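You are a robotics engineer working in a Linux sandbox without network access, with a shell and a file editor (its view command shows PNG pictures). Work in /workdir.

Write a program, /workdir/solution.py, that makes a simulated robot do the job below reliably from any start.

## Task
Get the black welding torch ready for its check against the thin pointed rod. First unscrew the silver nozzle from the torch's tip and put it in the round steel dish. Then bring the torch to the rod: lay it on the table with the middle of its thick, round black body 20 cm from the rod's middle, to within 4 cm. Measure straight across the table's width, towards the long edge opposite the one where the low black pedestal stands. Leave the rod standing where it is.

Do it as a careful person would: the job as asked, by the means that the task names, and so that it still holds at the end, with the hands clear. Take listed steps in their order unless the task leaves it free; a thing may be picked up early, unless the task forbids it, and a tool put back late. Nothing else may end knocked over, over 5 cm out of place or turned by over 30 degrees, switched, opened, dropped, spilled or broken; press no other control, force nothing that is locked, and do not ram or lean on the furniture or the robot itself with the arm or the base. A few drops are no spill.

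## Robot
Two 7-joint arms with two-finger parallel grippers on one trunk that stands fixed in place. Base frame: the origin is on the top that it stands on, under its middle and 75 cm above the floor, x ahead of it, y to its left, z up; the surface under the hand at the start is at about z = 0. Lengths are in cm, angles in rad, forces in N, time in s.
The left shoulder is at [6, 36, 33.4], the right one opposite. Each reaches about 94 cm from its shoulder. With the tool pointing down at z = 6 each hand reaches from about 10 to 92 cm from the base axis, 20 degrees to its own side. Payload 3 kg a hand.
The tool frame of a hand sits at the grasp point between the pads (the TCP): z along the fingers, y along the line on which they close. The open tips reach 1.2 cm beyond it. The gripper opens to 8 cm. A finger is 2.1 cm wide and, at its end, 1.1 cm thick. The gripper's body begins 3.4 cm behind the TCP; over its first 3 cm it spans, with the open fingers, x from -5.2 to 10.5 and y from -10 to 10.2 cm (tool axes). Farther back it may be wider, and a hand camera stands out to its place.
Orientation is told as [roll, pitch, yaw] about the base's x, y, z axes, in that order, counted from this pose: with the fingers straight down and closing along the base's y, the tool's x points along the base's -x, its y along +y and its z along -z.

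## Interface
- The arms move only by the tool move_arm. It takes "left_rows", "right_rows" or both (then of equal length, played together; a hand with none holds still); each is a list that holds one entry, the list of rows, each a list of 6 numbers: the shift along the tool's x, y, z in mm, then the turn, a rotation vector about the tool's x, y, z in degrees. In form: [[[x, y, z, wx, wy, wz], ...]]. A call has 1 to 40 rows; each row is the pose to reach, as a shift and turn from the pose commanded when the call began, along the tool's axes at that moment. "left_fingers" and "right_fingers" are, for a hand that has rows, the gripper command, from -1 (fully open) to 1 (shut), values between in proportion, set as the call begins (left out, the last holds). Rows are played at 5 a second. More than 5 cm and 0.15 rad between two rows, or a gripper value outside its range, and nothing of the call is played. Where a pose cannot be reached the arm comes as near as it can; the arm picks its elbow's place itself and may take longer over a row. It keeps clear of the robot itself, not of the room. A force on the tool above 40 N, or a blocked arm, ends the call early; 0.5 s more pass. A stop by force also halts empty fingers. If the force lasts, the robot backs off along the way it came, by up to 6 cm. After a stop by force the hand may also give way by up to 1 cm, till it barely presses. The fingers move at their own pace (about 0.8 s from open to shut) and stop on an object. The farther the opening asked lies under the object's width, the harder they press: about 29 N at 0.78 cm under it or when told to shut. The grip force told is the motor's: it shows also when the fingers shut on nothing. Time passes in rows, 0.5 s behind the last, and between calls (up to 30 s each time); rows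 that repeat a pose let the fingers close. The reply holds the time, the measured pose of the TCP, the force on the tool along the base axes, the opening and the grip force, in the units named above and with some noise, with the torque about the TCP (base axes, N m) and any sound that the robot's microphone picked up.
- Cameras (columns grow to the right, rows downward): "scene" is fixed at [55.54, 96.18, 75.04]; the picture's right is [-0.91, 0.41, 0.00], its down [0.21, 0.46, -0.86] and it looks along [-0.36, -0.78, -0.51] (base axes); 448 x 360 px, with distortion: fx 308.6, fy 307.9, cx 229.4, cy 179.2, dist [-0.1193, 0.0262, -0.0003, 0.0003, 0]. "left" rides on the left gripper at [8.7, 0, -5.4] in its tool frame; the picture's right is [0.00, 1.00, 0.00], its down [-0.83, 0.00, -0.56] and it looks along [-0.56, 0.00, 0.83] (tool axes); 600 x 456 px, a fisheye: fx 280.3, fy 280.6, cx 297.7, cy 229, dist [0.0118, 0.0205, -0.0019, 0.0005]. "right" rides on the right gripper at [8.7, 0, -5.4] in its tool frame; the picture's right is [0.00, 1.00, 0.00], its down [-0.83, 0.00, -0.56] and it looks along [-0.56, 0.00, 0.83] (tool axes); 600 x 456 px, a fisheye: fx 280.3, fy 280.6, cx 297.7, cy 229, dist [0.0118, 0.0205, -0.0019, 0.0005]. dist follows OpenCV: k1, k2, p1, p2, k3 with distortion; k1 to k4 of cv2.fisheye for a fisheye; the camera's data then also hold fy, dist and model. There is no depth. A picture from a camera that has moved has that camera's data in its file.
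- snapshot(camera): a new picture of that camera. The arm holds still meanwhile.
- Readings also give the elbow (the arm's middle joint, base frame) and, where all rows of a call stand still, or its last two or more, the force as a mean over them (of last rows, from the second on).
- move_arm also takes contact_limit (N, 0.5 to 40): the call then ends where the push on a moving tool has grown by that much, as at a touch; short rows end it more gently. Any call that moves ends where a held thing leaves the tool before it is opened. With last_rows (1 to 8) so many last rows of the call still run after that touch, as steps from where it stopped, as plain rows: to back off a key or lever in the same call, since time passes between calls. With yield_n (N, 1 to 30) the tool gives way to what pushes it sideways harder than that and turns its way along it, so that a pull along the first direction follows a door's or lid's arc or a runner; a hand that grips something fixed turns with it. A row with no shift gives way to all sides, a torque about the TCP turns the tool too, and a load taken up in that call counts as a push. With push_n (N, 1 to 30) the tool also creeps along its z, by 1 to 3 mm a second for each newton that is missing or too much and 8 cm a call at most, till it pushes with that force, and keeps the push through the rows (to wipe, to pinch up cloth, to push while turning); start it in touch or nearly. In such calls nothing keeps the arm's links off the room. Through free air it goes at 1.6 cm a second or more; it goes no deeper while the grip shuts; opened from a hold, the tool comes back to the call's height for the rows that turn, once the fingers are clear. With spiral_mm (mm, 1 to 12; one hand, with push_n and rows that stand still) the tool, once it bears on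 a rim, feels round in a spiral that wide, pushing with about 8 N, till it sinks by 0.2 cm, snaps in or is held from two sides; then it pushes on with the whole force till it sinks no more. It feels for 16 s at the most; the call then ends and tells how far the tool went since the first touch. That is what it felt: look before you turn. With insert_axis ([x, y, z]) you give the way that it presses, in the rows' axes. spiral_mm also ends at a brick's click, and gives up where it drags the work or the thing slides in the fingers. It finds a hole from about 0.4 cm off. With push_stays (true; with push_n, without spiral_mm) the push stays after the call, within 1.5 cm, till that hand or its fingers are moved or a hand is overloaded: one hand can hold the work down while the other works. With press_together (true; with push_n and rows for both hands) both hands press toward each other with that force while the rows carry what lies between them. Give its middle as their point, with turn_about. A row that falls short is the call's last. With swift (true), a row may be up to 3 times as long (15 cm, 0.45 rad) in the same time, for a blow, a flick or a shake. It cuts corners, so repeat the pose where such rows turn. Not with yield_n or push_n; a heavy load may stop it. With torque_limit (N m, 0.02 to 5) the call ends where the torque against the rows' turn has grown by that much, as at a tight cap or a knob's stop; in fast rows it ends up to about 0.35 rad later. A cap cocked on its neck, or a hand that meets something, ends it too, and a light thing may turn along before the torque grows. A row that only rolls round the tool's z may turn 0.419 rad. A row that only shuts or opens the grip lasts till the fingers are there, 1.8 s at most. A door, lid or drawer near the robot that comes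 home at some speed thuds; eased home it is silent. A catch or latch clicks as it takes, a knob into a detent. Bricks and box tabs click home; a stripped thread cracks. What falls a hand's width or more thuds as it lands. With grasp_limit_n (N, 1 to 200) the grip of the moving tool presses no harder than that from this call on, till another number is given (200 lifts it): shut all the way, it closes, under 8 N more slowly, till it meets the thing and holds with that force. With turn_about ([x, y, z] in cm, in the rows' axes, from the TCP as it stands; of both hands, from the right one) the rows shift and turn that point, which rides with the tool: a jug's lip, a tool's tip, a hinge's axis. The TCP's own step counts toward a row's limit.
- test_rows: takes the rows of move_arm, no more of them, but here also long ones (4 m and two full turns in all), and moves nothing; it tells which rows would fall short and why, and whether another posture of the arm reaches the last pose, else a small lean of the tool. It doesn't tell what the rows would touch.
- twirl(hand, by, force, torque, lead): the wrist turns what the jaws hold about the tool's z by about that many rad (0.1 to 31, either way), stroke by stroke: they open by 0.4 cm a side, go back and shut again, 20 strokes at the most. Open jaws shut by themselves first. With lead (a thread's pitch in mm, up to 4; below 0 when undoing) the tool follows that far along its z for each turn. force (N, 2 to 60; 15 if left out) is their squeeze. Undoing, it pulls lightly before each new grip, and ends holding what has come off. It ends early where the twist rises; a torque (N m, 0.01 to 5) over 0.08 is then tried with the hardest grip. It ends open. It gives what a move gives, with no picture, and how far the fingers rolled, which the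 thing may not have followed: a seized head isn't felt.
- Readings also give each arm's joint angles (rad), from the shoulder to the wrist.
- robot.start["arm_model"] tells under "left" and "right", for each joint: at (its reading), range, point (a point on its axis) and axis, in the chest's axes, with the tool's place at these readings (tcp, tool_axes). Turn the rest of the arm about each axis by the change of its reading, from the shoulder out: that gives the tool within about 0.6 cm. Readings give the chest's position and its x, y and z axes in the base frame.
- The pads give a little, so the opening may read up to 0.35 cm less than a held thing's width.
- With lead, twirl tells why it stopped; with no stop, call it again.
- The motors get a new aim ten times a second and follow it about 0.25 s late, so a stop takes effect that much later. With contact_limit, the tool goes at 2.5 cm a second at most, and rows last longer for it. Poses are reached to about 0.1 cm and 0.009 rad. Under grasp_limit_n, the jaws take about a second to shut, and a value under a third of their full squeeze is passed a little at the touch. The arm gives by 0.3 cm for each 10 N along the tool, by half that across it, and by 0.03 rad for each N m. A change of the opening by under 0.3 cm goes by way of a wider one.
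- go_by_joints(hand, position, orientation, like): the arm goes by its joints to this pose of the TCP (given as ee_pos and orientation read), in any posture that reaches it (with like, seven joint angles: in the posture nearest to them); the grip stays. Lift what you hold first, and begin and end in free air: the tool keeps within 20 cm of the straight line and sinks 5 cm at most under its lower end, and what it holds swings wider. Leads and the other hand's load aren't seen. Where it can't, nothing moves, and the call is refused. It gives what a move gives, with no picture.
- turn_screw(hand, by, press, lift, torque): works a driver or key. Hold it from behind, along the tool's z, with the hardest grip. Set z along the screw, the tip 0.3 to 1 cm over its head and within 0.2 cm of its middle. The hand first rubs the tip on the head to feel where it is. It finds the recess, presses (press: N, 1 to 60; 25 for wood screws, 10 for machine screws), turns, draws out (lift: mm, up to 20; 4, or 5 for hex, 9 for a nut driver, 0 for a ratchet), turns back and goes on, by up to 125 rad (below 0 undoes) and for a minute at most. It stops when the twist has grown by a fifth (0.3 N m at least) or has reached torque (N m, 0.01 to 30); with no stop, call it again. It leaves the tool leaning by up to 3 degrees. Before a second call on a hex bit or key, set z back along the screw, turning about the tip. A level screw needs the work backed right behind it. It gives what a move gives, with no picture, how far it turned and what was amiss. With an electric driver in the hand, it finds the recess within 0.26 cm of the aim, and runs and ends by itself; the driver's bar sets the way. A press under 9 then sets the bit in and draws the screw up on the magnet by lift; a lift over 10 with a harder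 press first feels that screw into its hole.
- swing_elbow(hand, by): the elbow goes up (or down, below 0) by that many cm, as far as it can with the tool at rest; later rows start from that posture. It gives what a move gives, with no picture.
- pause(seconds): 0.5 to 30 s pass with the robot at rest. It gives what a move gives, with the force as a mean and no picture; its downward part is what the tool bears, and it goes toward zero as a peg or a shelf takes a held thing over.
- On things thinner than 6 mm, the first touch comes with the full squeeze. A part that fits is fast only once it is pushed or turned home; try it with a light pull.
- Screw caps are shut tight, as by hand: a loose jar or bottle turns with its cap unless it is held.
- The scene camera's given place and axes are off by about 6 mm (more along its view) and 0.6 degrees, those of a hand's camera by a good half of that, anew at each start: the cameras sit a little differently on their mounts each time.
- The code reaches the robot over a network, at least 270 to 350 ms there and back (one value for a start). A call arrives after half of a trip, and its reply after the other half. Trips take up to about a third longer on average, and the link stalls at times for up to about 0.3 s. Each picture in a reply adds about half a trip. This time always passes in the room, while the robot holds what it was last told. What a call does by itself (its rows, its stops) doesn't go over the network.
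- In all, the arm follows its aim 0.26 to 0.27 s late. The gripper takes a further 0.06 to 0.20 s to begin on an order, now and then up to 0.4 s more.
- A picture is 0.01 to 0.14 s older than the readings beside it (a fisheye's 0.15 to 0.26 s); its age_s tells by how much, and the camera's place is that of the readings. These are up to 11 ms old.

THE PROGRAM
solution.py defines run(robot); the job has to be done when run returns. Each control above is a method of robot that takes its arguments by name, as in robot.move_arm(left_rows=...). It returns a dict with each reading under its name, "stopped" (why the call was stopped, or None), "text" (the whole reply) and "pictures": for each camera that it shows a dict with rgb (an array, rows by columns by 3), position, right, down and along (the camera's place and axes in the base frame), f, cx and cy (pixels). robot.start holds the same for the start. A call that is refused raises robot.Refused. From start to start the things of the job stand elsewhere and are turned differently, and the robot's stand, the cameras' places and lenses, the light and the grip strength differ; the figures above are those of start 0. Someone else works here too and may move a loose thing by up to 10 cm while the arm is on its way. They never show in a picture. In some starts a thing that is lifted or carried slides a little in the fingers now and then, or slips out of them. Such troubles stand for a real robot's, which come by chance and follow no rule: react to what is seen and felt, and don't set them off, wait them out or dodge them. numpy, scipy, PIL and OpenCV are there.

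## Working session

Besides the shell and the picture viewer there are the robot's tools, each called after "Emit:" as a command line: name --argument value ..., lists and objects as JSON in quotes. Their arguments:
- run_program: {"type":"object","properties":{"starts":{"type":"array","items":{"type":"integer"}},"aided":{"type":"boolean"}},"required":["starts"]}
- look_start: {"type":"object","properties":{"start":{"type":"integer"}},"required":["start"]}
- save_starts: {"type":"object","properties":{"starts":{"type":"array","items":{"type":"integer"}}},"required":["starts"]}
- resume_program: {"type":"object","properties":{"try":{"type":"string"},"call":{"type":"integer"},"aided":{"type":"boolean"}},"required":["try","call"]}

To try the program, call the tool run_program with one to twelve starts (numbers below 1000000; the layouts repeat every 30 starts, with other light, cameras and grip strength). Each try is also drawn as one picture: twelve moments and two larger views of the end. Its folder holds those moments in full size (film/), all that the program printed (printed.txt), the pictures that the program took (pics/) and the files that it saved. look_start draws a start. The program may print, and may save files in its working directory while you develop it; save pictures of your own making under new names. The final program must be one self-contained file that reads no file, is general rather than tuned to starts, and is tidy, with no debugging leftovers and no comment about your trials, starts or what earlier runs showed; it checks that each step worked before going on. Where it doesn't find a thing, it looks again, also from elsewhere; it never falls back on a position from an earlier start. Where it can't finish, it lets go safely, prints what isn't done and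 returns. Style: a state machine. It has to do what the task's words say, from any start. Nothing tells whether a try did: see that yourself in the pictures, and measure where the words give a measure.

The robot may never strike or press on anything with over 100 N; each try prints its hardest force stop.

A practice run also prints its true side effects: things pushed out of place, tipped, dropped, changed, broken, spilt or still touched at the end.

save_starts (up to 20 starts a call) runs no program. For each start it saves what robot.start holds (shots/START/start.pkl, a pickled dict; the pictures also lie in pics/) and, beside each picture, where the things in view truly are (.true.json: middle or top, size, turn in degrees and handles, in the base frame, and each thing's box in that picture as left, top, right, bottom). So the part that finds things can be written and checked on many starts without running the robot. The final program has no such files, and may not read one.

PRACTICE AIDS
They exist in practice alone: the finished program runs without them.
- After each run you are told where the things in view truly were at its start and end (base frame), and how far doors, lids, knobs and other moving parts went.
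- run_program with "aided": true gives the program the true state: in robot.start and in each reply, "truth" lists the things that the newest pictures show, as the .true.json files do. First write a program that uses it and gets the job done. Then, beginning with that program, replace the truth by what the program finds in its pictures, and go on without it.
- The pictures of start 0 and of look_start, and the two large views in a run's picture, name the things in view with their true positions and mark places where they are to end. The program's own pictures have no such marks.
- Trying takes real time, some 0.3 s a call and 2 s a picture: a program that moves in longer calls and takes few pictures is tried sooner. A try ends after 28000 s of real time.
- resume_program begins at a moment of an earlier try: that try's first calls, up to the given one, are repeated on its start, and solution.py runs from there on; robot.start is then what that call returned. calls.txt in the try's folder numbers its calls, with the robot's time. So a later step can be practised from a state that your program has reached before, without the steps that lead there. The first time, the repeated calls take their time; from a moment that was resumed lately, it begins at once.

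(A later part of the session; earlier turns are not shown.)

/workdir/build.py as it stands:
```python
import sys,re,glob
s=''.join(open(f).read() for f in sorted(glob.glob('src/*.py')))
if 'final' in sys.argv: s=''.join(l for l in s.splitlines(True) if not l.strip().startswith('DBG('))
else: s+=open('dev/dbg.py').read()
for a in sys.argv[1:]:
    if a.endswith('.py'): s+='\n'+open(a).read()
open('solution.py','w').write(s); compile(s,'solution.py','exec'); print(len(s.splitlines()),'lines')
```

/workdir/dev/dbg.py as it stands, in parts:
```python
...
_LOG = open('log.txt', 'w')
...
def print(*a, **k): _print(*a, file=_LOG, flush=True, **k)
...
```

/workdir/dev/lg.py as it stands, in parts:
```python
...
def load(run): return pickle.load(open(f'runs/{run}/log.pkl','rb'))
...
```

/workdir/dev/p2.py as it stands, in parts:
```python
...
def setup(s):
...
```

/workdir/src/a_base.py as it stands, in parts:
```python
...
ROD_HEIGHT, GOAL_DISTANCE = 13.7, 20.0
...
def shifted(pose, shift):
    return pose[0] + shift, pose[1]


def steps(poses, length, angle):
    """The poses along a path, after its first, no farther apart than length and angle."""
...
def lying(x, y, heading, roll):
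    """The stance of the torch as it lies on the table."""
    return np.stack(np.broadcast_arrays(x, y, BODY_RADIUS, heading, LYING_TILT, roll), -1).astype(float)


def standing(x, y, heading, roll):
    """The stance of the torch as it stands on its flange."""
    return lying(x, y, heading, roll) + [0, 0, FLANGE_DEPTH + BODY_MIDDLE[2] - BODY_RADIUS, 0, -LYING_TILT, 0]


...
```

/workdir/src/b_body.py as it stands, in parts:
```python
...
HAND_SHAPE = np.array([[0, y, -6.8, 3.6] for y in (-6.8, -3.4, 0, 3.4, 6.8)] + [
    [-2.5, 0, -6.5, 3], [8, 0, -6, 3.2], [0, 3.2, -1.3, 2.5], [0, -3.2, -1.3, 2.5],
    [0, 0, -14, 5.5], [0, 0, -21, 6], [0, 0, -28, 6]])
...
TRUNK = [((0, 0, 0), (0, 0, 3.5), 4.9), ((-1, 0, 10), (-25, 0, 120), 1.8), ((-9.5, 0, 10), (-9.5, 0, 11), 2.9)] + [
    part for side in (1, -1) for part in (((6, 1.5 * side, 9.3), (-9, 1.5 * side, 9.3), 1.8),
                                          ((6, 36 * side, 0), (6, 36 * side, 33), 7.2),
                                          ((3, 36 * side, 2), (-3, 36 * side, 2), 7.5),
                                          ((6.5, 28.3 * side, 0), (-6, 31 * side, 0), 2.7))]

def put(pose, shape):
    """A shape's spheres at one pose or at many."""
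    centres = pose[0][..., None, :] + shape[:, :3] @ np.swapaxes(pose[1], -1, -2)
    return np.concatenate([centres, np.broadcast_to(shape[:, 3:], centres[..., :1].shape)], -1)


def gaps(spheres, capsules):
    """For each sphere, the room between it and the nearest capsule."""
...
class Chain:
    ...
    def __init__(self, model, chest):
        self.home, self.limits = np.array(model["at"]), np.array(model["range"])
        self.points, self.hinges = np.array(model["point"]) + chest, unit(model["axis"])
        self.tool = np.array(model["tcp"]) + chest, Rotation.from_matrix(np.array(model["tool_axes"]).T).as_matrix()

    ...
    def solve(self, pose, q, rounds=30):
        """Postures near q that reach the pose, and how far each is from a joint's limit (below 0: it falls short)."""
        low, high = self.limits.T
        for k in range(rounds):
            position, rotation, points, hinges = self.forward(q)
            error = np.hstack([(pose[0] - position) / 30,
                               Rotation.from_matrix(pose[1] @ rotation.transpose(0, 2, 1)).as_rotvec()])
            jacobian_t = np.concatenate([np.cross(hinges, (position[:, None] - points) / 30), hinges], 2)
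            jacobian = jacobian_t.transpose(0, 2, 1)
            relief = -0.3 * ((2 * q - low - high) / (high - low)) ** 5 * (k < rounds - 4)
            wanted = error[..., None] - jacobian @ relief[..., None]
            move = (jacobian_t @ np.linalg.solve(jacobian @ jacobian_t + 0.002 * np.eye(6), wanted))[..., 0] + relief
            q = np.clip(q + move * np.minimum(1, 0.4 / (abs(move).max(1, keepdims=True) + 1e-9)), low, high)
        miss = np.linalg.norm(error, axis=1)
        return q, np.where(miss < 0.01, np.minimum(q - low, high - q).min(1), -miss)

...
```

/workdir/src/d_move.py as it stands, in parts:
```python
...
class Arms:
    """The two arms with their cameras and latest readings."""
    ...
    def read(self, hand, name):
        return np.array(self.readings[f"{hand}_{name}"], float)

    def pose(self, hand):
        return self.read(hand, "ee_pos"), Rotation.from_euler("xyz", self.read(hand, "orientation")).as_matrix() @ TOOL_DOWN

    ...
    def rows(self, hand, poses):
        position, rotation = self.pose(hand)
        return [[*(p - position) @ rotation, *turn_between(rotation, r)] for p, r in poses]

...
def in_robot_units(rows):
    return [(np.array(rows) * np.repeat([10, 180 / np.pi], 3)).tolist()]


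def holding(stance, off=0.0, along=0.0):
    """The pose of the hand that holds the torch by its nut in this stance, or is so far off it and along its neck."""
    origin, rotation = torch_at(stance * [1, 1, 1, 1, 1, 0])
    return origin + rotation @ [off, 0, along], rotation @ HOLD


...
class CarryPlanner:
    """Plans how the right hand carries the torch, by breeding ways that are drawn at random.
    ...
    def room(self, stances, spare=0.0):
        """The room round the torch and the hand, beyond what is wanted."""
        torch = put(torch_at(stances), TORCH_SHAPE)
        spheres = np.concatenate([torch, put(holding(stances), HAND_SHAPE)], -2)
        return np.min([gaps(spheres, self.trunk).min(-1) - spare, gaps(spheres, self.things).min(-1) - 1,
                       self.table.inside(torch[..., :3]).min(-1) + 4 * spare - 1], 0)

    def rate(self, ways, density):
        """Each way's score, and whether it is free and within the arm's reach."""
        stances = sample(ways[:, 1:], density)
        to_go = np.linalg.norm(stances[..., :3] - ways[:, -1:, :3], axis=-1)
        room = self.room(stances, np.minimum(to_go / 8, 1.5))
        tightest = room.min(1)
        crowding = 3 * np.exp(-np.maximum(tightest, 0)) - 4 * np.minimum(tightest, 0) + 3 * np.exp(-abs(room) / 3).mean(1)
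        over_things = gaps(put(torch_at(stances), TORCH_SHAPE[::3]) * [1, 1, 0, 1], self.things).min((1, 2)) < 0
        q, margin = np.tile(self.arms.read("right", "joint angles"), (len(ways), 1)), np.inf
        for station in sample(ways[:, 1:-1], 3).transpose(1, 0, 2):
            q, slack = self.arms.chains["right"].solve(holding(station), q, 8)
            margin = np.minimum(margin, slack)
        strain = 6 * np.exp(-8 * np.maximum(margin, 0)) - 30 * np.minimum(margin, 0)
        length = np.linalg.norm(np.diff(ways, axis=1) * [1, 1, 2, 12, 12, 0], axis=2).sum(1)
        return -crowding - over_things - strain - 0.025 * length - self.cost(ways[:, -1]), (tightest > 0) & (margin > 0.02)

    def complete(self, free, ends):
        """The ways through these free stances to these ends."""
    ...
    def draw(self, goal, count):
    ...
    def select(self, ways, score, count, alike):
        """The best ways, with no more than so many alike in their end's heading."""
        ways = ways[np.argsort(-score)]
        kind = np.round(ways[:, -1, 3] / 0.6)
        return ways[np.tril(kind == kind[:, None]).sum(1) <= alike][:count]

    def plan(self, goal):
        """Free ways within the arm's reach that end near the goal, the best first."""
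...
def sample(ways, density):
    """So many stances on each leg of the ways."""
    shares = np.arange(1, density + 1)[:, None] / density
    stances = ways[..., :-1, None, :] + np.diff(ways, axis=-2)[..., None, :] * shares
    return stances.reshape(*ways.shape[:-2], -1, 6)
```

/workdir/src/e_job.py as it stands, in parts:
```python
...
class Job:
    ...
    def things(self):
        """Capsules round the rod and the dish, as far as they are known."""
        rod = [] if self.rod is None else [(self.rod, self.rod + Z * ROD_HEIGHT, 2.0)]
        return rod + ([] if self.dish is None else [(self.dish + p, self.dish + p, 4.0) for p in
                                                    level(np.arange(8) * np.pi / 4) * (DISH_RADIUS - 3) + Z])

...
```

```bash
cd /workdir && for s in 0 5 6 7 8 9; do echo "#### $s"; grep -v -E "pull|reach|mount|^    (table|rod|dish|torch) " runs/052_start$s/log.txt | cut -c1-150 | grep -v "^Traceback\|File \|\^\^\|^ *state = \|^$" | sed -n '5,200p' | grep -v "stop .*force on the tool changed\|test every" | head -60; done | cut -c1-130 | head -230
```

```text
#### 0
      TRUE thin pointed rod [15.5 -5.9  6.9] -33.0 0
== take_torch call 9 t 10.8
    close [54.69 -9.62  4.9   2.75  1.76  1.53] 0.67
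    closer [54.7  -9.6   4.9   2.75  1.76  1.51] 0.62
    at nut [-0.1   0.18 -0.03] [ 0.3 -0.6  0.6]
    shut [ 0.48  2.8  -1.18] 3.64 29.3
== stand_torch call 16 t 29.6
    carry [[ 50.43 -11.19  10.66   1.97   0.52]
 [ 50.71 -12.59  10.5    1.63   0.16]
 [ 50.87 -13.33  10.15   1.65   0.  ]] [ 51.61 -16.65   6.65   1.55   0.     1.51] score -1.98 340
    lifted [ -0.2  -0.5 -12.4] [-0.03 -0.6  -0.04] 3.64
    carried [  0.5  -0.7 -12.4] [-0.07  0.03  0.  ] 3.64
      TRUE welding torch [ 54.4 -13.5  18.4] -4.0 42
      TRUE gas nozzle [ 56.2 -13.9  34.7] -4.0 42
    0
    touched [-0.04 -0.03 -0.03] [ -0.3  -0.3 -12.5]
== meet_nozzle call 23 t 54.7
      TRUE welding torch [ 54.9 -17.1  14.8] -9.0 43
      TRUE gas nozzle [ 56.8 -17.5  31.1] -9.0 43
    nozzle (array([ 56.69, -17.6 ,  31.01]), array([ 0.67, -0.1 ,  0.74])) prior (array([ 56.55, -17.04,  31.31]), array([ 0.65, -
== loosen call 34 t 73.5
== unscrew call 62 t 125.3
      drawn 0.05 [-0.43  0.03  0.91]
      drawn 0.13 [-0.31  0.26 -1.39]
      drawn 0.07 [-0.52  0.51  0.05]
      drawn 1.36 [-1.2   1.4  -1.35]
    off after 10
== place_nozzle call 112 t 232.5
      TRUE gas nozzle [30.8 14.1 19.4] -44.0 87
    copper 98 strip 5.26
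      TRUE gas nozzle [35.2 20.  15.3] -88.0 38
      TRUE gas nozzle [20.3 26.4  2.4] -104.0 90
== lay_torch call 122 t 250.7
    carry [[ 44.11 -24.25  12.14   1.44   1.16]
 [ 44.38  -9.36  10.5    0.4    1.48]
 [  5.8  -22.27   8.4    0.15   1.76]] [  0.81 -20.56   4.9    0.22   1.76   1.51] score -9.19 127
    carry [[ 33.72 -10.64  11.03   0.8    1.15]
 [ 32.18 -13.04  10.5    0.71   1.22]
 [  8.   -22.01   8.57   0.05   1.76]] [  0.71 -20.6    4.9    0.22   1.76   1.51] score -8.97 156
    carry [[ 34.97 -18.18  11.67   0.73   1.37]
 [ 20.99 -18.73  22.99   0.32   1.76]
 [  2.08 -20.11  14.89   0.5    1.76]] [  1.36 -20.5    4.9    0.34   1.76   1.51] score -8.09 54
  TROUBLE there is no free way for the torch
    try: _run(_Spy(robot))
    Job(robot).run()
    try: return f(self, *a, **k)
    self.carry(lying(*goal[:2], 0, self.torch[5]), lambda ends: 0.45 * ((ends[:, :2] - goal[:2]) ** 2).sum(1))
    raise Trouble("there is no free way for the torch")
<run_path>.Trouble: there is no free way for the torch
#### 5
== survey call 0 t 0.0
== take_torch call 9 t 10.5
    close [ 51.89 -30.21   4.9    1.96   1.76   1.59] 0.61
    closer [ 51.91 -30.29   4.9    1.96   1.76   1.3 ] 0.52
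    at nut [0.07 0.02 0.12] [ 0.1  0.2 -0.5]
    shut [-0.95  2.54 -0.35] 3.63 24.9
== stand_torch call 16 t 30.0
    carry [[ 51.82 -24.37  10.5    1.59   0.81]
 [ 51.34 -20.71  10.5    1.52   0.36]
 [ 50.66 -19.49  10.15   1.52   0.  ]] [ 52.   -17.     6.65   1.52   0.     1.3 ] score -1.23 340
    lifted [ -0.4  -0.6 -13.6] [ 0.01 -0.6   0.01] 3.63
    carried [ -0.3  -0.5 -13.5] [-0.04  0.02  0.02] 3.63
      TRUE welding torch [ 54.1 -20.1  18.4] -9.0 42
      TRUE gas nozzle [ 55.7 -21.   34.8] -9.0 42
    0
    touched [-0.07 -0.11  0.03] [ -0.5   0.2 -12.8]
== meet_nozzle call 27 t 60.4
      TRUE welding torch [ 55.4 -17.5  14.8] -10.0 42
      TRUE gas nozzle [ 57.2 -18.   31.1] -10.0 42
    nozzle (array([ 57.21, -17.95,  31.02]), array([ 0.67, -0.13,  0.73])) prior (array([ 56.7 , -18.56,  31.31]), array([ 0.62, -
== loosen call 38 t 79.2
== unscrew call 66 t 130.0
      drawn 0.1 [-0.16 -1.49  0.13]
      drawn 0.16 [0.73 0.23 0.71]
      drawn 1.35 [-1.88 -0.63  0.67]
    off after 9
== place_nozzle call 111 t 223.0
      TRUE gas nozzle [57.4  8.3 24.1] -45.0 89
    copper 313 strip 4.5
      TRUE gas nozzle [57.9  5.1 22.5] -80.0 90
      TRUE gas nozzle [58.   5.1  2.4] -80.0 90
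== lay_torch call 121 t 240.7
    carry [[ 44.5  -16.79  13.25   0.74   0.63]
 [ 38.49 -20.75  10.7    0.25   1.25]
 [ 15.08   3.04   8.4   -1.16   1.76]] [12.21  3.27  4.9  -1.28  1.76  1.3 ] score -8.89 143
    lifted [  0.4   0.7 -12.7] [ 0.01 -0.03 -0.02] 3.62
    carried [  0.3   0.  -11.8] [ 0.02 -0.76  0.04] 3.62
      TRUE welding torch [14.9 -5.2  7.4] 158.0 90
    0
    touched [-0.03  0.01  0.26] [ -0.2  -0.3 -12.7]
== check call 141 t 291.1
      TRUE welding torch [10.9 -5.2  3.8] 152.0 92
    check [12.    3.43  4.9  -1.4   1.76  2.24] 0.5 [29.8  2.2  0. ] [2.2  1.23 4.9 ]
#### 6
== survey call 0 t 0.0
== take_torch call 9 t 10.7
    close [ 52.17 -35.41   4.9    1.96   1.76   1.55] 0.63
    closer [ 52.14 -35.42   4.9    1.96   1.76   1.5 ] 0.55
    at nut [ 0.02 -0.18 -0.15] [ 0.4 -0.4  1.2]
    shut [-1.68  2.61 -4.38] 3.62 25.8
== stand_torch call 16 t 29.7
    carry [[ 53.2  -31.58  10.5    1.77   1.32]
 [ 52.41 -24.86  10.85   1.8    0.6 ]
 [ 51.87 -19.99  10.15   1.57   0.  ]] [ 52.01 -16.97   6.65   1.5    0.     1.5 ] score -1.28 340
    lifted [ -0.6  -1.  -13.4] [-0.04 -0.62 -0.04] 3.62
    carried [ -1.2   0.9 -12. ] [-0.06 -0.06  0.07] 3.62
      TRUE welding torch [ 55.4 -20.7  18.4] -10.0 42
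      TRUE gas nozzle [ 57.1 -20.6  34.8] -10.0 42
    0
    touched [-0.11  0.01 -0.11] [ -1.3  -0.4 -12.7]
== meet_nozzle call 23 t 54.7
      TRUE welding torch [ 55.3 -18.   14.8] -13.0 42
      TRUE gas nozzle [ 57.  -18.3  31.1] -13.0 42
    nozzle (array([ 57.12, -18.36,  31.13]), array([ 0.65, -0.16,  0.74])) prior (array([ 56.92, -17.67,  31.31]), array([ 0.65, -
== loosen call 34 t 73.3
== unscrew call 46 t 96.3
      drawn 0.08 [ 1.63  1.19 -0.61]
      drawn 0.11 [-0.21  0.54  1.68]
      drawn 0.16 [0.24 1.18 0.19]
      drawn 1.37 [-0.5  -0.68  0.11]
    off after 10
== place_nozzle call 96 t 209.5
      TRUE gas nozzle [42.8 18.  24. ] 0.0 89
    copper 296 strip 4.46
      TRUE gas nozzle [43.9 14.8 22.4] -75.0 89
  TROUBLE the left arm was stopped: stopped in row 11 (left hand): the force on the tool changed by as much as was asked; the comm
    try: _run(_Spy(robot))
    Job(robot).run()
    try: return f(self, *a, **k)
    arms.move("left", path[4:], length=0.4, contact_limit=4)
    raise Trouble(f"the {hand} arm was stopped: {stopped}")
<run_path>.Trouble: the left arm was stopped: stopped in row 11 (left hand): the force on the tool changed by as much as was asked
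#### 7
== survey call 0 t 0.0
== take_torch call 9 t 11.0
    close [ 51.96 -35.75   4.9    1.96   1.76   1.5 ] 0.65
    closer [ 51.94 -35.73   4.9    1.97   1.76   1.47] 0.58
    at nut [-0.03  0.01 -0.01] [ 0.6 -0.9  0. ]
    shut [-2.94 -0.02 -3.82] 3.65 31.8
== stand_torch call 16 t 30.0
    carry [[ 52.53 -34.04  10.5    1.79   1.56]
 [ 53.3  -27.97  11.13   1.81   1.06]
 [ 52.7  -19.63  10.3    1.46   0.  ]] [ 52.   -17.     6.65   1.49   0.     1.47] score -1.32 340
    lifted [  0.1   0.2 -12.4] [-0.04 -0.66 -0.03] 3.65
    carried [ -0.5   1.3 -13.8] [ 0.01 -0.06  0.05] 3.65
      TRUE welding torch [ 56.  -20.7  18.6] -15.0 41
      TRUE gas nozzle [ 57.5 -21.2  34.9] -15.0 41
    0
    touched [-0.09  0.07 -0.12] [  0.1   0.  -11.4]
== meet_nozzle call 23 t 55.0
      TRUE welding torch [ 55.3 -17.8  14.8] -14.0 42
      TRUE gas nozzle [ 57.  -18.2  31.1] -14.0 42
    nozzle (array([ 57.01, -18.31,  31.32]), array([ 0.65, -0.17,  0.75])) prior (array([ 56.87, -17.89,  31.31]), array([ 0.64, -
== loosen call 34 t 74.0
== unscrew call 46 t 96.8
      drawn 0.02 [-0.3   0.77 -0.21]
      drawn 0.06 [-0.24 -0.9   0.58]
      drawn 0.1 [0.35 0.49 1.06]
      drawn 1.39 [-1.19  0.18  0.05]
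    off after 10
== place_nozzle call 96 t 205.1
      TRUE gas nozzle [55.1 32.4 23.8] -45.0 90
    copper 321 strip 4.44
      TRUE gas nozzle [51.9 34.1 22.2] -30.0 90
  TROUBLE the left arm was stopped: stopped in row 12 (left hand): the force on the tool changed by as much as was asked; the comm
    try: _run(_Spy(robot))
    Job(robot).run()
    try: return f(self, *a, **k)
    arms.move("left", path[4:], length=0.4, contact_limit=4)
    raise Trouble(f"the {hand} arm was stopped: {stopped}")
<run_path>.Trouble: the left arm was stopped: stopped in row 12 (left hand): the force on the tool changed by as much as was asked
#### 8
== survey call 0 t 0.0
== take_torch call 9 t 10.5
    close [ 52.15 -30.34   4.9    1.97   1.76   1.55] 0.65
    closer [ 52.15 -30.36   4.9    1.97   1.76   1.52] 0.59
    at nut [ 0.04 -0.03 -0.02] [0.3 0.  0.2]
    shut [-1.16  2.22 -2.02] 3.67 22.7
== stand_torch call 16 t 28.8
    carry [[ 53.69 -29.32  10.5    1.83   1.35]
 [ 53.65 -25.54  10.5    1.7    0.48]
 [ 51.82 -20.69  10.15   1.65   0.  ]] [ 52.   -17.     6.65   1.49   0.     1.52] score -1.23 340
    lifted [  0.5   0.  -13.2] [ 0.02 -0.62  0.01] 3.64
    carried [  0.   -1.  -13.2] [-0.03  0.11 -0.02] 3.63
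      TRUE welding torch [ 55.4 -20.1  17.7] -4.0 43
      TRUE gas nozzle [ 57.4 -20.4  34. ] -4.0 43
    0
    touched [-0.07  0.1   0.54] [  0.1   1.  -12.3]
== meet_nozzle call 23 t 52.6
      TRUE welding torch [ 55.4 -16.8  14.8] -12.0 43
      TRUE gas nozzle [ 57.3 -17.4  31.1] -12.0 43
    nozzle (array([ 57.53, -17.34,  31.07]), array([ 0.66, -0.15,  0.73])) prior (array([ 56.91, -17.64,  31.31]), array([ 0.65, -
== loosen call 34 t 70.5
== unscrew call 46 t 91.6
      drawn 0.1 [ 1.43 -0.2   0.7 ]
      drawn 0.1 [ 0.19 -0.58  0.29]
      drawn 0.13 [-0.02 -0.74 -0.15]
      drawn 1.49 [-0.63 -0.04  1.2 ]
    off after 10
== place_nozzle call 96 t 195.1
      TRUE gas nozzle [42.7 43.1 24.3] 45.0 89
    copper 304 strip 4.48
      TRUE gas nozzle [46.8 42.5 22.7] -5.0 89
  TROUBLE the left arm was stopped: stopped in row 12 (left hand): the force on the tool changed by as much as was asked; the comm
    try: _run(_Spy(robot))
    Job(robot).run()
    try: return f(self, *a, **k)
    arms.move("left", path[4:], length=0.4, contact_limit=4)
    raise Trouble(f"the {hand} arm was stopped: {stopped}")
<run_path>.Trouble: the left arm was stopped: stopped in row 12 (left hand): the force on the tool changed by as much as was asked
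#### 9
      TRUE thin pointed rod [28.8 14.4  6.9] -78.0 0
== take_torch call 9 t 11.6
    close [ 52.34 -35.45   4.9    1.97   1.76   1.48] 0.65
    closer [ 52.3  -35.51   4.9    1.97   1.76   1.42] 0.57
    at nut [-0.01 -0.07 -0.1 ] [ 0.  -0.1  0.2]
    shut [-1.9   3.89 -3.36] 3.66 21.7
== stand_torch call 16 t 31.0
    carry [[ 52.9  -27.69  10.5    1.51   0.77]
 [ 52.93 -26.26  10.5    1.57   0.51]
 [ 52.29 -21.59  10.15   1.42   0.  ]] [ 52.01 -16.97   6.65   1.51   0.     1.42] score -1.39 340
    lifted [  0.2   0.2 -12.8] [-0.02 -0.61 -0.01] 3.67
    carried [  0.1  -0.8 -12.6] [-0.04 -0.02  0.05] 3.67
      TRUE welding torch [ 55.6 -22.6  18.5] -17.0 42
      TRUE gas nozzle [ 57.1 -22.9  34.8] -17.0 42
    0
    touched [-0.01  0.03 -0.12] [  0.1  -0.4 -12.5]
  TROUBLE the right hand's load does not come to rest on the table
    try: _run(_Spy(robot))
```

```bash
cd /workdir && grep "test " runs/052_start0/log.txt | cut -c1-210 | sort | uniq -c | sort -rn | head -12; grep "reach" runs/052_start0/log.txt | cut -c1-170 | tail -6; python3 - <<'E'
import pickle
L=pickle.load(open('runs/052_start0/log.pkl','rb')); print(L['arm_model']['right']['range'])
for v in L['views']:
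    print(v['n'],v['state'],v['camera'],v['readings']['right_joint angles'])
E
sed -n 20,32p runs/052_start9/calls.txt | cut -c1-200
```

```text
      2     test right hand would fall short: row 24, 25, 26, 27, 28, 29, 30, 31, 32, 33, 34, 35, 36 (row 24: the arm would meet the robot's body; short by 1.5 cm and 0.017 rad; no clear posture reaches the last pose 
      2     test right hand would fall short: row 24, 25, 26, 27, 28, 29, 30, 31, 32, 33, 34, 35, 36 (row 24: the arm would meet the robot's body; short by 1.2 cm and 0.052 rad; no clear posture reaches the last pose 
      2     test right hand would fall short: row 24, 25, 26, 27, 28, 29, 30, 31, 32, 33, 34, 35, 36 (row 24: the arm would meet the robot's body; short by 0.6 cm and 0.017 rad; no clear posture reaches the last pose 
      1     test right hand would fall short: row 29, 30, 31, 32, 33, 34, 35, 36 (row 29: the arm would meet the robot's body; short by 1.4 cm and 0.035 rad; no clear posture reaches the last pose from here; it does w
      1     test right hand would fall short: row 28, 29, 30, 31, 32, 33, 34, 35, 36 (row 28: the arm would meet the robot's body; short by 1.0 cm and 0.035 rad; no clear posture reaches the last pose from here; it do
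      1     test right hand would fall short: row 28, 29, 30, 31, 32, 33, 34, 35, 36 (row 28: the arm would meet the robot's body; short by 0.6 cm and 0.017 rad; no clear posture reaches the last pose from here; it do
      1     test right hand would fall short: row 28, 29, 30, 31, 32, 33, 34, 35, 36 (row 28: the arm would meet the robot's body; short by 0.4 cm and 0.0 rad; no clear posture reaches the last pose from here; it does
      1     test right hand would fall short: row 24, 25, 26, 27, 28, 29, 30, 31, 32, 33, 34, 35, 36 (row 24: the arm would meet the robot's body; short by 1.6 cm and 0.017 rad; no clear posture reaches the last pose 
      1     test right hand would fall short: row 24, 25, 26, 27, 28, 29, 30, 31, 32, 33, 34, 35, 36 (row 24: the arm would meet the robot's body; short by 1.5 cm and 0.07 rad; no clear posture reaches the last pose f
      1     test right hand would fall short: row 24, 25, 26, 27, 28, 29, 30, 31, 32, 33, 34, 35, 36 (row 24: the arm would meet the robot's body; short by 0.9 cm and 0.035 rad; no clear posture reaches the last pose 
      1     test right hand would fall short: row 24, 25, 26, 27, 28, 29, 30, 31, 32, 33, 34, 35, 36 (row 24: the arm would meet the robot's body; short by 0.9 cm and 0.017 rad; no clear posture reaches the last pose 
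      1     test right hand would fall short: row 24, 25, 26, 27, 28, 29, 30, 31, 32, 33, 34, 35, 36 (row 24: the arm would meet the robot's body; short by 0.8 cm and 0.017 rad; no clear posture reaches the last pose 
    test right hand would fall short: row 24, 25, 26, 27, 28, 29, 30, 31, 32, 33, 34, 35, 36 (row 24: the arm would meet the robot's body; short by 1.2 cm and 0.052 rad; 
    test right hand would fall short: row 24, 25, 26, 27, 28, 29, 30, 31, 32, 33, 34, 35, 36 (row 24: the arm would meet the robot's body; short by 1.5 cm and 0.07 rad; n
    test right hand would fall short: row 28, 29, 30, 31, 32, 33, 34, 35, 36 (row 28: the arm would meet the robot's body; short by 0.6 cm and 0.017 rad; no clear posture
    test right hand would fall short: row 29, 30, 31, 32, 33, 34, 35, 36 (row 29: the arm would meet the robot's body; short by 1.4 cm and 0.035 rad; no clear posture rea
    test right hand would fall short: row 28, 29, 30, 31, 32, 33, 34, 35, 36 (row 28: the arm would meet the robot's body; short by 0.4 cm and 0.0 rad; no clear posture r
    test right hand would fall short: row 28, 29, 30, 31, 32, 33, 34, 35, 36 (row 28: the arm would meet the robot's body; short by 1.0 cm and 0.035 rad; no clear posture
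[[-2.86234, 2.86234], [-1.72788, 1.72788], [-2.86234, 2.86234], [0.10472, 3.03687], [-2.86234, 2.86234], [-0.57596, 3.12414], [-3.64774, 2.07694]]
2 survey left [-0.08, -0.262, 0.325, 2.423, 0.099, 0.97, 0.176]
4 survey right [0.084, -0.557, 0.257, 2.424, 0.319, 1.449, 0.209]
6 survey left [0.084, -0.553, 0.255, 2.423, 0.319, 1.45, 0.209]
8 survey right [-0.003, 0.241, 0.171, 1.477, 0.126, 1.965, 0.168]
9 survey scene [-0.003, 0.241, 0.171, 1.477, 0.126, 1.965, 0.168]
12 take_torch right [0.414, -0.079, 0.555, 2.536, -1.052, 0.819, -0.969]
14 take_torch right [0.323, 0.267, 0.421, 2.405, -1.496, 0.77, -0.738]
20 stand_torch right [-1.056, 0.703, 1.299, 2.459, 0.745, 0.494, -2.19]
27 meet_nozzle left [-1.075, 0.791, 1.22, 2.47, 0.75, 0.422, -2.255]
29 meet_nozzle left [-1.075, 0.794, 1.218, 2.47, 0.749, 0.422, -2.257]
114 place_nozzle left [-1.117, 0.82, 1.25, 2.487, 0.738, 0.396, -2.307]
116 place_nozzle left [-1.117, 0.82, 1.25, 2.485, 0.738, 0.398, -2.307]
122 place_nozzle left [-1.117, 0.82, 1.25, 2.487, 0.737, 0.396, -2.307]
124 lay_torch left [-1.117, 0.82, 1.25, 2.487, 0.737, 0.396, -2.307]
126 lay_torch left [-1.117, 0.82, 1.25, 2.487, 0.737, 0.396, -2.307]
127 lay_torch scene [-1.117, 0.82, 1.25, 2.487, 0.737, 0.396, -2.307]
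20 47.3 s snapshot
21 53.1 s move_arm
22 54.5 s move_arm
23 56.0 s move_arm
24 57.5 s move_arm
25 59.0 s move_arm
26 60.4 s move_arm
27 61.9 s move_arm
28 63.4 s move_arm
29 64.9 s move_arm
```

```bash
cd /workdir && cat > dev/e32.py <<'E'
def run(robot):
    a=Arms(robot); ch=a.chains['right']; out=[]
    rng=np.random.default_rng(1)
    C=[lying(1.36+dx,-20+dy,np.radians(h),1.45) for h in (0,15,30,135,150,165,180) for dx,dy in ((0,0),(0,2),(2,0),(-2,0),(0,-2))]
    C+=[lying(x,y,np.radians(h),1.45) for x,y,h in ((12,3,-75),(11,3,-90),(11,3,-105),(12,-3,75),(11,-3,90),(11,-3,105),(10,-3,120),(2.6,11,22),(2.6,11,10),(2.6,11,0),(12,22,27),(12,24,10),(12,24,40),(5.8,-13.5,26),(5.8,-13.5,45),(5.8,-13.5,60))]
    for e in C:
        P=holding(e); poses=steps([a.pose('right'),shifted(P,Z*20),P],100,1.0)
        t=robot.test_rows(right_rows=in_robot_units(a.rows('right',poses)))['text']
        seeds=ch.home+rng.normal(size=(40,7))*[1,0.5,1,0.3,0.9,0.4,1.5]
        q,m=ch.solve(holding(np.tile(e,(40,1))),seeds,60); k=m.argmax()
        g=gaps(put(P,HAND_SHAPE),TRUNK)
        print(e[:2],int(np.degrees(e[3])),'gap %.1f (%d) m %.2f'%(g.min(),g.argmin(),m[k]),q[k],'|',t[t.find('('):][:230] if 'short' in t else 'OK')
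    _LOG.close()
E
python3 build.py dev/e32.py
```

```text
1005 lines
```

Emit:
run_program --starts '[0]' --aided true

```text
start 0: the program ran to its end; ended at 18 s after 51 calls; force stops 0; side effects: none; picture: runs/053_start0/film.png
truly, at the start (base frame, cm): welding torch middle [48.3, -3.2, 3.9], turned 26.0 degrees; gas nozzle middle [34.1, 4.6, 1.1], turned 26.0 degrees; steel parts dish middle [20.8, 23.2, 2.1], turned 100.0 degrees; welding table top top [7.1, 7.1, 0.0], turned -45.0 degrees
truly, at the end (base frame, cm): welding torch middle [48.3, -3.2, 3.9], turned 26.0 degrees; gas nozzle middle [34.1, 4.6, 1.1], turned 26.0 degrees; steel parts dish middle [20.8, 23.2, 2.1], turned 100.0 degrees; welding table top top [7.1, 7.1, 0.0], turned -45.0 degrees
```

```bash
cd /workdir && sed -e 's/the arm would meet the robot.s body/BODY/; s/no clear posture reaches the last pose from here/NOPOSTURE/; s/short by [^;]*;//' runs/053_start0/log.txt | cut -c1-210
```

```text
    mount [-0.25  0.19  0.5 ] 0.59
    mount [-0.32  0.31 -0.03] 0.58
[  1.36 -20.  ] 0 gap 0.3 (0) m 0.03 [-0.52 -0.82  1.9   3.01  1.54  1.51 -0.24] | (row 1: BODY;  NOPOSTURE)
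[  1.36 -18.  ] 0 gap 2.0 (0) m 0.07 [-0.51 -0.84  1.9   2.97  1.55  1.53 -0.2 ] | (row 2: BODY;  NOPOSTURE; it does with the tool turned by [-0.384, 0.0, 0.349] rad about the base axes)
[  3.36 -20.  ] 0 gap 1.6 (0) m 0.07 [-0.61 -0.88  1.9   2.97  1.5   1.55 -0.28] | (row 2: BODY;  NOPOSTURE; it does with the tool turned by [-0.384, 0.0, 0.349] rad about the base axes)
[ -0.64 -20.  ] 0 gap -0.7 (0) m 0.01 [-2.82 -0.74 -2.85  2.66 -2.65 -0.45 -3.06] | (row 1: BODY;  NOPOSTURE)
[  1.36 -22.  ] 0 gap -1.2 (0) m 0.08 [ 0.35  0.72  0.16  2.67 -2.63 -0.5  -3.17] | (row 1: BODY;  NOPOSTURE)
[  1.36 -20.  ] 14 gap 3.7 (8) m 0.13 [-0.44 -0.92  1.9   2.91  1.44  1.57 -0.31] | (row 2: BODY;  NOPOSTURE; it does with the tool turned by [-0.192, -0.052, 0.175] rad about the base axes)
[  1.36 -18.  ] 14 gap 2.9 (4) m 0.18 [-0.26 -1.45  1.89  2.86  1.65  2.09 -0.28] | OK
[  3.36 -20.  ] 14 gap 4.4 (8) m 0.16 [-0.55 -0.89  1.91  2.88  1.37  1.52 -0.34] | (row 2: BODY;  NOPOSTURE; it does with the tool turned by [-0.192, -0.052, 0.175] rad about the base axes)
[ -0.64 -20.  ] 14 gap 2.7 (0) m 0.10 [-0.36 -0.86  1.9   2.94  1.48  1.53 -0.26] | (row 2: BODY;  NOPOSTURE; it does with the tool turned by [-0.367, -0.105, 0.349] rad about the base axes)
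[  1.36 -22.  ] 14 gap 2.0 (0) m 0.08 [-0.45 -0.88  1.91  2.95  1.43  1.53 -0.35] | (row 2: BODY;  NOPOSTURE; it does with the tool turned by [-0.367, -0.105, 0.349] rad about the base axes)
[  1.36 -20.  ] 29 gap 1.9 (4) m 0.21 [-0.38 -0.94  1.91  2.82  1.33  1.55 -0.38] | OK
[  1.36 -18.  ] 29 gap -0.0 (4) m 0.26 [-0.4  -0.95  1.92  2.77  1.32  1.57 -0.35] | OK
[  3.36 -20.  ] 29 gap 2.6 (4) m 0.24 [-0.45 -0.96  1.92  2.8   1.29  1.55 -0.42] | OK
[ -0.64 -20.  ] 29 gap 1.8 (4) m 0.19 [-0.29 -0.94  1.91  2.84  1.38  1.57 -0.33] | OK
[  1.36 -22.  ] 29 gap 3.7 (8) m 0.17 [-0.36 -0.93  1.91  2.87  1.34  1.54 -0.41] | (row 2: BODY;  NOPOSTURE; it does with the tool turned by [-0.175, -0.087, 0.175] rad about the base axes)
[  1.36 -20.  ] 135 gap 0.6 (0) m 0.38 [ 0.55 -1.14  1.97  2.66  0.98  1.34 -0.98] | (row 3: BODY;  NOPOSTURE; it does with the tool turned by [0.14, -0.14, 0.175] rad about the base axes)
[  1.36 -18.  ] 135 gap -1.4 (0) m 0.42 [ 0.45 -1.09  1.98  2.62  0.91  1.29 -0.96] | (row 3: BODY;  NOPOSTURE; it does with the tool turned by [0.262, -0.279, 0.349] rad about the base axes)
[  3.36 -20.  ] 135 gap 0.6 (0) m 0.33 [ 0.46 -1.01  2.    2.71  0.9   1.21 -0.95] | (row 3: BODY;  NOPOSTURE; it does with the tool turned by [0.14, -0.14, 0.175] rad about the base axes)
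[ -0.64 -20.  ] 135 gap 0.6 (0) m 0.41 [ 0.54 -1.09  1.97  2.63  0.94  1.33 -0.92] | (row 3: BODY;  NOPOSTURE; it does with the tool turned by [0.14, -0.14, 0.175] rad about the base axes)
[  1.36 -22.  ] 135 gap 2.4 (0) m 0.32 [ 0.57 -1.03  1.99  2.72  0.95  1.27 -0.92] | (row 3: BODY;  another posture of the arm reaches the last pose)
[  1.36 -20.  ] 150 gap 1.8 (0) m 0.34 [ 0.83  0.8   1.15  2.7  -1.05  1.35  0.46] | OK
[  1.36 -18.  ] 150 gap -0.2 (0) m 0.38 [-2.44  1.26 -1.17  2.66  1.02  1.33 -1.14] | (row 3: BODY;  NOPOSTURE; it does with the tool turned by [0.157, -0.105, 0.175] rad about the base axes)
[  3.36 -20.  ] 150 gap 1.8 (0) m 0.30 [ 0.76  0.78  1.16  2.73 -1.08  1.35  0.44] | OK
[ -0.64 -20.  ] 150 gap 1.8 (0) m 0.38 [ 0.81 -1.3   1.96  2.65  1.06  1.43 -1.11] | OK
[  1.36 -22.  ] 150 gap 3.8 (0) m 0.30 [-2.3   1.21 -1.16  2.74  1.06  1.35 -1.09] | OK
[  1.36 -20.  ] 165 gap 3.7 (0) m 0.28 [-2.15 -0.68 -2.01  2.76 -1.07  1.28  0.36] | OK
[  1.36 -18.  ] 165 gap 1.7 (0) m 0.31 [-2.12 -0.65 -2.05  2.73 -1.06  1.26  0.3 ] | OK
[  3.36 -20.  ] 165 gap 3.7 (0) m 0.24 [ 0.91  0.68  1.14  2.8  -1.12  1.28  0.35] | (row 4: BODY;  NOPOSTURE; it does with the tool turned by [-0.07, -0.244, 0.0] rad about the base axes)
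[ -0.64 -20.  ] 165 gap 3.7 (0) m 0.32 [-2.11 -0.75 -2.    2.71 -1.07  1.33  0.4 ] | OK
[  1.36 -22.  ] 165 gap 3.5 (7) m 0.24 [-2.13 -0.68 -2.01  2.8  -1.06  1.26  0.4 ] | (row 2: BODY;  NOPOSTURE; it does with the tool turned by [-0.07, -0.244, 0.0] rad about the base axes)
[  1.36 -20.  ] 180 gap 2.0 (4) m 0.21 [-2.1  -0.72 -1.97  2.82 -1.21  1.34  0.33] | (row 3: BODY;  NOPOSTURE; it does with the tool turned by [-0.279, -0.367, -0.244] rad about the base axes)
[  1.36 -18.  ] 180 gap 3.5 (4) m 0.24 [-2.07 -0.65 -2.01  2.8  -1.19  1.29  0.26] | (row 3: BODY;  NOPOSTURE; it does with the tool turned by [-0.14, -0.192, -0.122] rad about the base axes)
[  3.36 -20.  ] 180 gap 1.1 (4) m 0.18 [ 1.35 -1.52  2.1   2.86  1.32  1.45 -1.42] | (row 3: BODY;  NOPOSTURE; it does with the tool turned by [-0.279, -0.367, -0.244] rad about the base axes)
[ -0.64 -20.  ] 180 gap 3.1 (4) m 0.26 [-2.04 -0.77 -1.97  2.78 -1.19  1.38  0.35] | (row 3: BODY;  NOPOSTURE; it does with the tool turned by [-0.14, -0.192, -0.122] rad about the base axes)
[  1.36 -22.  ] 180 gap 0.7 (4) m 0.19 [-2.1  -0.77 -1.95  2.85 -1.22  1.37  0.39] | (row 3: BODY;  NOPOSTURE; it does with the tool turned by [-0.384, 0.0, -0.349] rad about the base axes)
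[12.  3.] -75 gap 2.8 (0) m 0.24 [ 0.63  0.28  0.53  2.8   2.51  0.58 -0.08] | (row 2: joint 4 at its end (1 is at the shoulder);  another posture of the arm reaches the last pose)
[11.  3.] -90 gap 1.1 (0) m -0.02 [-0.35 -0.56  2.09  2.9   2.86  0.82  0.68] | (row 2: joint 4 at its end (1 is at the shoulder);  NOPOSTURE; it does with the tool turned by [0.0, 0.192, 0.175] rad about the b
[11.  3.] -105 gap -1.1 (0) m 0.00 [ 0.24  0.46  0.99  2.9  -2.86  0.79 -0.54] | (row 2: joint 4 at its end (1 is at the shoulder);  NOPOSTURE)
[12. -3.] 75 gap 2.8 (4) m 0.91 [ 0.53  0.8   0.82  2.12 -0.5   1.31  0.45] | OK
[11. -3.] 90 gap 1.1 (4) m 0.91 [ 0.65  0.78  0.81  2.12 -0.58  1.35  0.35] | (row 3: the arm would meet the other arm;  another posture of the arm reaches the last pose)
[11. -3.] 105 gap -1.1 (4) m 0.89 [ 0.7   0.79  0.85  2.15 -0.71  1.39  0.28] | (row 2: the arm would meet the other arm;  NOPOSTURE)
[10. -3.] 119 gap -3.7 (4) m 0.83 [ 0.83  0.73  0.82  2.2  -0.78  1.36  0.17] | (row 3: BODY;  NOPOSTURE)
[ 2.6 11. ] 22 gap 4.4 (4) m 1.01 [ 1.47  0.63 -0.13  2.03  0.75  1.13  0.4 ] | (row 1: the arm would meet the other arm;  another posture of the arm reaches the last pose)
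[ 2.6 11. ] 10 gap 4.4 (0) m 0.89 [ 1.5   0.57 -0.19  2.15  0.93  1.06  0.41] | OK
[ 2.6 11. ] 0 gap 2.6 (0) m 0.79 [ 1.39  0.52 -0.08  2.25  1.03  0.93  0.45] | OK
[12. 22.] 27 gap 2.2 (4) m 0.75 [1.21 0.97 0.03 1.35 0.47 1.42 0.54] | (row 2: BODY;  NOPOSTURE; it does with the tool turned by [0.07, 0.454, -0.244] rad about the base axes)
[12. 24.] 10 gap 4.9 (6) m 0.84 [ 1.21  0.89 -0.    1.52  0.67  1.25  0.64] | OK
[12. 24.] 40 gap -0.8 (4) m 0.55 [1.25 1.18 0.05 0.95 0.35 1.65 0.5 ] | (row 2: the arm would meet the other arm;  NOPOSTURE)
[  5.8 -13.5] 26 gap 1.4 (4) m 0.41 [-0.62 -0.97  1.94  2.62  1.26  1.58 -0.33] | OK
[  5.8 -13.5] 45 gap -2.6 (4) m 0.51 [-0.53 -1.01  1.96  2.53  1.13  1.57 -0.44] | OK
[  5.8 -13.5] 59 gap -4.3 (4) m 0.56 [-0.45 -1.02  1.97  2.48  1.04  1.53 -0.53] | (row 3: BODY;  NOPOSTURE; it does with the tool turned by [-0.192, 0.419, -0.244] rad about the base axes)
```

```bash
cd /workdir && python3 - <<'E'
s=open('src/b_body.py').read()
s=s.replace('''        self.points, self.hinges =''','''        self.limits[3, 1] = min(self.limits[3, 1], TIGHTEST_ELBOW)
        self.points, self.hinges =''')
s=s.replace('''def put(pose''','''TIGHTEST_ELBOW = 2.88


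def put(pose''').replace("2.7))]\n\n\nTIGHTEST","2.7))]\nTIGHTEST")
open('src/b_body.py','w').write(s)
E
cat > dev/p4.py <<'E'
__name__='x'
exec(open('dev/p2.py').read())
j=setup(0); j.arms.readings['right_joint angles']=[-1.117, 0.82, 1.25, 2.487, 0.737, 0.396, -2.307]; j.torch=standing(51.6,-16.65,1.55,1.5)
goal=j.rod+GOAL_DISTANCE*j.table.across; j.arms.rng=np.random.default_rng(int(sys.argv[1]))
for k in range(4):
    P=CarryPlanner(j.arms,j.table,j.things(),j.torch,lambda e:0.45*np.linalg.norm(e[:,:2]-goal[:2],axis=1)**2); W=P.plan(lying(*goal[:2],0,1.43))
    print([(int(np.degrees(w[-1,3])),int(w[:,2].max())) for w in W], P.rate(W,20)[0] if len(W) else '')
    if len(W): print(W[0][2:,:5])
E
(python3 dev/p4.py 1 > /tmp/a.txt 2>&1 &  python3 dev/p4.py 2 > /tmp/b.txt 2>&1; wait); cat /tmp/a.txt /tmp/b.txt
```

```text
[] 
[(359, 10), (359, 10), (359, 10), (361, 19), (361, 18), (361, 18)] [-11.37 -11.4  -11.41 -11.53 -11.57 -11.61]
[[ 44.43 -28.16  10.5    3.45   0.19]
 [ 62.28 -16.49  10.5    3.37   1.47]
 [ -2.58 -18.3    8.4    6.4    1.76]
 [  1.05 -19.1    5.9    6.28   1.76]
 [  1.05 -19.1    4.9    6.28   1.76]]
[(360, 20), (360, 21), (360, 20), (363, 25), (363, 25), (363, 25)] [-11.64 -11.88 -11.92 -12.06 -12.27 -12.3 ]
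[[ 37.41 -28.    20.72   2.19   0.6 ]
 [ 51.97 -17.01  10.87   3.67   1.51]
 [  1.34 -18.81   8.4    6.27   1.76]
 [  1.35 -19.79   5.9    6.3    1.76]
 [  1.35 -19.79   4.9    6.3    1.76]]
[] 
[(357, 11), (358, 14), (357, 14)] [-11.58 -11.78 -11.97]
[[ 37.83  -6.58  11.59   2.33   1.22]
 [ 53.19 -18.75  10.5    3.73   1.53]
 [  3.01 -16.95   8.4    6.07   1.76]
 [  1.5  -18.84   5.9    6.23   1.76]
 [  1.5  -18.84   4.9    6.23   1.76]]
[] 
[] 
[] 
```

```bash
cd /workdir && python3 - <<'E'
s=open('src/b_body.py').read()
s=s.replace("(k < rounds - 4)","(k < rounds - 2)")
open('src/b_body.py','w').write(s)
s=open('src/d_move.py').read()
s=s.replace('''        for station in sample(ways[:, 1:-1], 3).transpose(1, 0, 2):
            q, slack = self.arms.chains["right"].solve(holding(station), q, 8)''','''        for station in sample(ways[:, 1:-1], density).transpose(1, 0, 2):
            q, slack = self.arms.chains["right"].solve(holding(station), q, 4)''')
open('src/d_move.py','w').write(s)
E
cat > dev/p4.py <<'E'
__name__='x'
exec(open('dev/p2.py').read())
j=setup(0); j.arms.readings['right_joint angles']=[[-1.117, 0.82, 1.25, 2.487, 0.737, 0.396, -2.307],j.arms.readings['right_joint angles']][int(sys.argv[1])%2]; j.torch=standing(51.6,-16.65,1.55,1.5)
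goal=j.rod+GOAL_DISTANCE*j.table.across; rng=j.arms.rng=np.random.default_rng(int(sys.argv[1]))
P=self=CarryPlanner(j.arms,j.table,j.things(),j.torch,lambda e:0.45*np.linalg.norm(e[:,:2]-goal[:2],axis=1)**2)
ways=P.draw(lying(*goal[:2],0,1.43),3000); t0=time.time()
for it in range(61):
    sc,good=P.rate(ways,5); parents=P.select(ways,sc,24,3); count=24; scale=rng.uniform(0.1,1.2,(24*14,1,1))
    if it%15==0:
        p1=P.select(ways,sc,8,1); s1,g1=P.rate(p1,20); print(it,int(time.time()-t0),[(int(np.degrees(w[-1,3])),int(w[:,2].max()),round(float(a),1),int(b)) for w,a,b in zip(p1,s1,g1)])
    ways = np.repeat(parents, 14, 0)
    noise = rng.normal(size=ways.shape) * scale * (rng.random(ways.shape) < 0.35)
    free = ways[:, 2:5] + noise[:, 2:5] * [5, 5, 4, 0.3, 0.3, 0] * [[1], [1], [0.5]]
    ways = np.vstack([parents, self.complete(free, ways[:, -1] + noise[:, -1] * [0.7, 0.7, 0, 0.12, 0, 0])])
for w in p1[:3]:
    print(w[2:,:5]); q=j.arms.read('right','joint angles')[None]; Q=[]
    for x in sample(w,20): q,m=j.arms.chains['right'].solve(holding(x),q,4); Q.append([*q[0],m[0],P.room(x)])
    Q=np.array(Q); print('min margin',Q[:,7].min(),Q[Q[:,7].argmin()],'room',Q[:,8].min(),Q[-1])
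E
(python3 dev/p4.py 1 > /tmp/a.txt 2>&1 &  python3 dev/p4.py 2 > /tmp/b.txt 2>&1; wait); cat /tmp/a.txt /tmp/b.txt
```

```text
0 4 [(2, 10, -16.9, 0), (159, 36, -33.6, 0), (64, 10, -24.1, 0), (19, 10, -25.3, 0), (118, 11, -39.5, 0), (359, 10, -27.2, 0), (134, 10, -47.1, 0), (375, 10, -109.4, 0)]
15 10 [(159, 44, -9.9, 1), (153, 47, -9.5, 1), (2, 12, -15.8, 0), (363, 10, -15.2, 0), (358, 15, -18.1, 0), (17, 10, -20.5, 0), (76, 11, -24.4, 0), (119, 28, -43.3, 0)]
30 15 [(152, 42, -8.3, 1), (155, 41, -8.3, 1), (363, 11, -14.9, 0), (2, 12, -15.7, 0), (360, 14, -15.3, 0), (119, 33, -43.1, 0), (17, 11, -20.4, 0), (75, 13, -24.4, 0)]
45 21 [(155, 39, -8.0, 1), (153, 40, -8.0, 1), (366, 10, -13.5, 0), (2, 10, -15.7, 0), (360, 13, -14.9, 0), (119, 36, -42.5, 0), (17, 10, -23.1, 0), (75, 13, -24.4, 0)]
60 27 [(155, 39, -7.9, 1), (154, 39, -8.0, 1), (367, 10, -13.2, 0), (2, 13, -15.7, 0), (360, 11, -14.6, 0), (119, 34, -42.2, 0), (17, 13, -20.2, 0), (73, 12, -24.4, 0)]
[[ 41.07 -17.63  19.54   2.68   0.05]
 [  5.75 -16.55  39.97   3.16   0.63]
 [-10.41 -17.38  25.59   2.87   1.76]
 [  0.95 -19.32   5.9    2.71   1.76]
 [  0.95 -19.32   4.9    2.71   1.76]]
min margin 0.1373221676819365 [ 0.71 -0.95  1.98  2.74  0.8   1.1  -0.99  0.14  1.68] room -1.8880555779816888 [ 0.72 -1.04  2.01  2.72  0.89  1.15 -1.05  0.16  1.49]
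[[ 45.4  -16.76  17.52   2.39   0.19]
 [  4.03 -15.52  39.77   3.18   0.49]
 [ -9.02 -17.38  26.94   2.88   1.76]
 [  0.9  -19.33   5.9    2.69   1.76]
 [  0.9  -19.33   4.9    2.69   1.76]]
min margin 0.1407852924120352 [ 0.76 -0.92  1.89  2.74  0.73  1.15 -0.96  0.14  1.9 ] room -1.0185414050412973 [ 0.71 -1.04  2.01  2.72  0.89  1.15 -1.04  0.16  1.44]
[[ 45.52 -11.43  10.5    3.1    1.27]
 [ 42.56 -13.49  10.5    4.12   1.45]
 [  2.86 -21.11   8.4    6.37   1.76]
 [  1.05 -20.35   5.9    6.41   1.76]
 [  1.05 -20.35   4.9    6.41   1.76]]
min margin -0.060563371467981506 [ 0.41  0.6   0.21  2.63 -2.72 -0.58 -3.03 -0.06  1.26] room 0.6456454727132561 [ 0.52  0.72  0.17  2.59 -2.63 -0.56 -3.12  0.02  1.15]
0 4 [(10, 11, -20.2, 0), (23, 10, -21.5, 0), (70, 10, -27.4, 0), (179, 18, -38.0, 0), (126, 17, -44.0, 0), (358, 22, -49.0, 0), (-188, 10, -45.0, 0), (371, 10, -51.5, 0)]
15 9 [(141, 23, -41.7, 0), (361, 21, -52.5, 0), (360, 20, -65.3, 0), (5, 17, -13.5, 0), (73, 17, -25.0, 0), (163, 30, -26.3, 0), (120, 30, -42.2, 0), (22, 12, -24.2, 0)]
30 15 [(158, 31, -40.5, 0), (150, 29, -41.4, 0), (362, 21, -52.7, 0), (360, 19, -54.7, 0), (5, 15, -12.6, 0), (68, 22, -25.2, 0), (120, 31, -42.1, 0), (22, 12, -24.0, 0)]
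45 20 [(150, 29, -42.5, 0), (156, 28, -44.6, 0), (359, 16, -61.4, 0), (362, 21, -52.9, 0), (3, 14, -13.1, 0), (120, 30, -39.0, 0), (65, 23, -25.0, 0), (22, 12, -23.9, 0)]
60 26 [(151, 28, -44.0, 0), (154, 28, -42.9, 0), (362, 15, -50.5, 0), (360, 17, -51.7, 0), (2, 12, -12.7, 0), (120, 29, -42.4, 0), (66, 23, -25.7, 0), (22, 12, -23.9, 0)]
[[ 49.87 -17.73  13.76   1.44   0.11]
 [ 58.9   -2.28  28.56  -0.12   0.61]
 [ -6.79 -20.25  17.18   2.17   1.76]
 [  0.86 -19.71   5.9    2.64   1.76]
 [  0.86 -19.71   4.9    2.64   1.76]]
min margin 0.15196223278826038 [ 0.69 -0.98  1.97  2.73  0.83  1.16 -0.98  0.15  1.62] room -6.768917760850985 [ 0.69 -1.04  2.    2.71  0.9   1.18 -1.02  0.17  1.03]
[[ 49.82 -19.31  13.56   1.81   0.07]
 [ 60.88  -3.66  28.5   -0.03   0.55]
 [ -6.28 -20.02  16.9    2.2    1.76]
 [  1.11 -19.63   5.9    2.7    1.76]
 [  1.11 -19.63   4.9    2.7    1.76]]
min margin 0.13445691004357752 [ 0.73 -0.98  1.97  2.75  0.84  1.13 -1.01  0.13  1.86] room -6.434604165177452 [ 0.73 -1.05  2.01  2.73  0.9   1.16 -1.05  0.15  1.2 ]
[[ 45.   -17.41  14.73   1.25   0.27]
 [ 48.22 -21.33  15.31   3.76   1.48]
 [  5.94 -17.1    8.4    5.97   1.76]
 [  1.12 -19.85   5.9    6.33   1.76]
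 [  1.12 -19.85   4.9    6.33   1.76]]
min margin -1.2646829897668999 [-2.16  1.7   0.97  2.88 -1.45  1.64 -3.65 -1.26  1.73] room 0.5667988679869924 [-1.39  1.57  0.87  2.88 -1.51  1.48 -3.65 -1.25  0.97]
```

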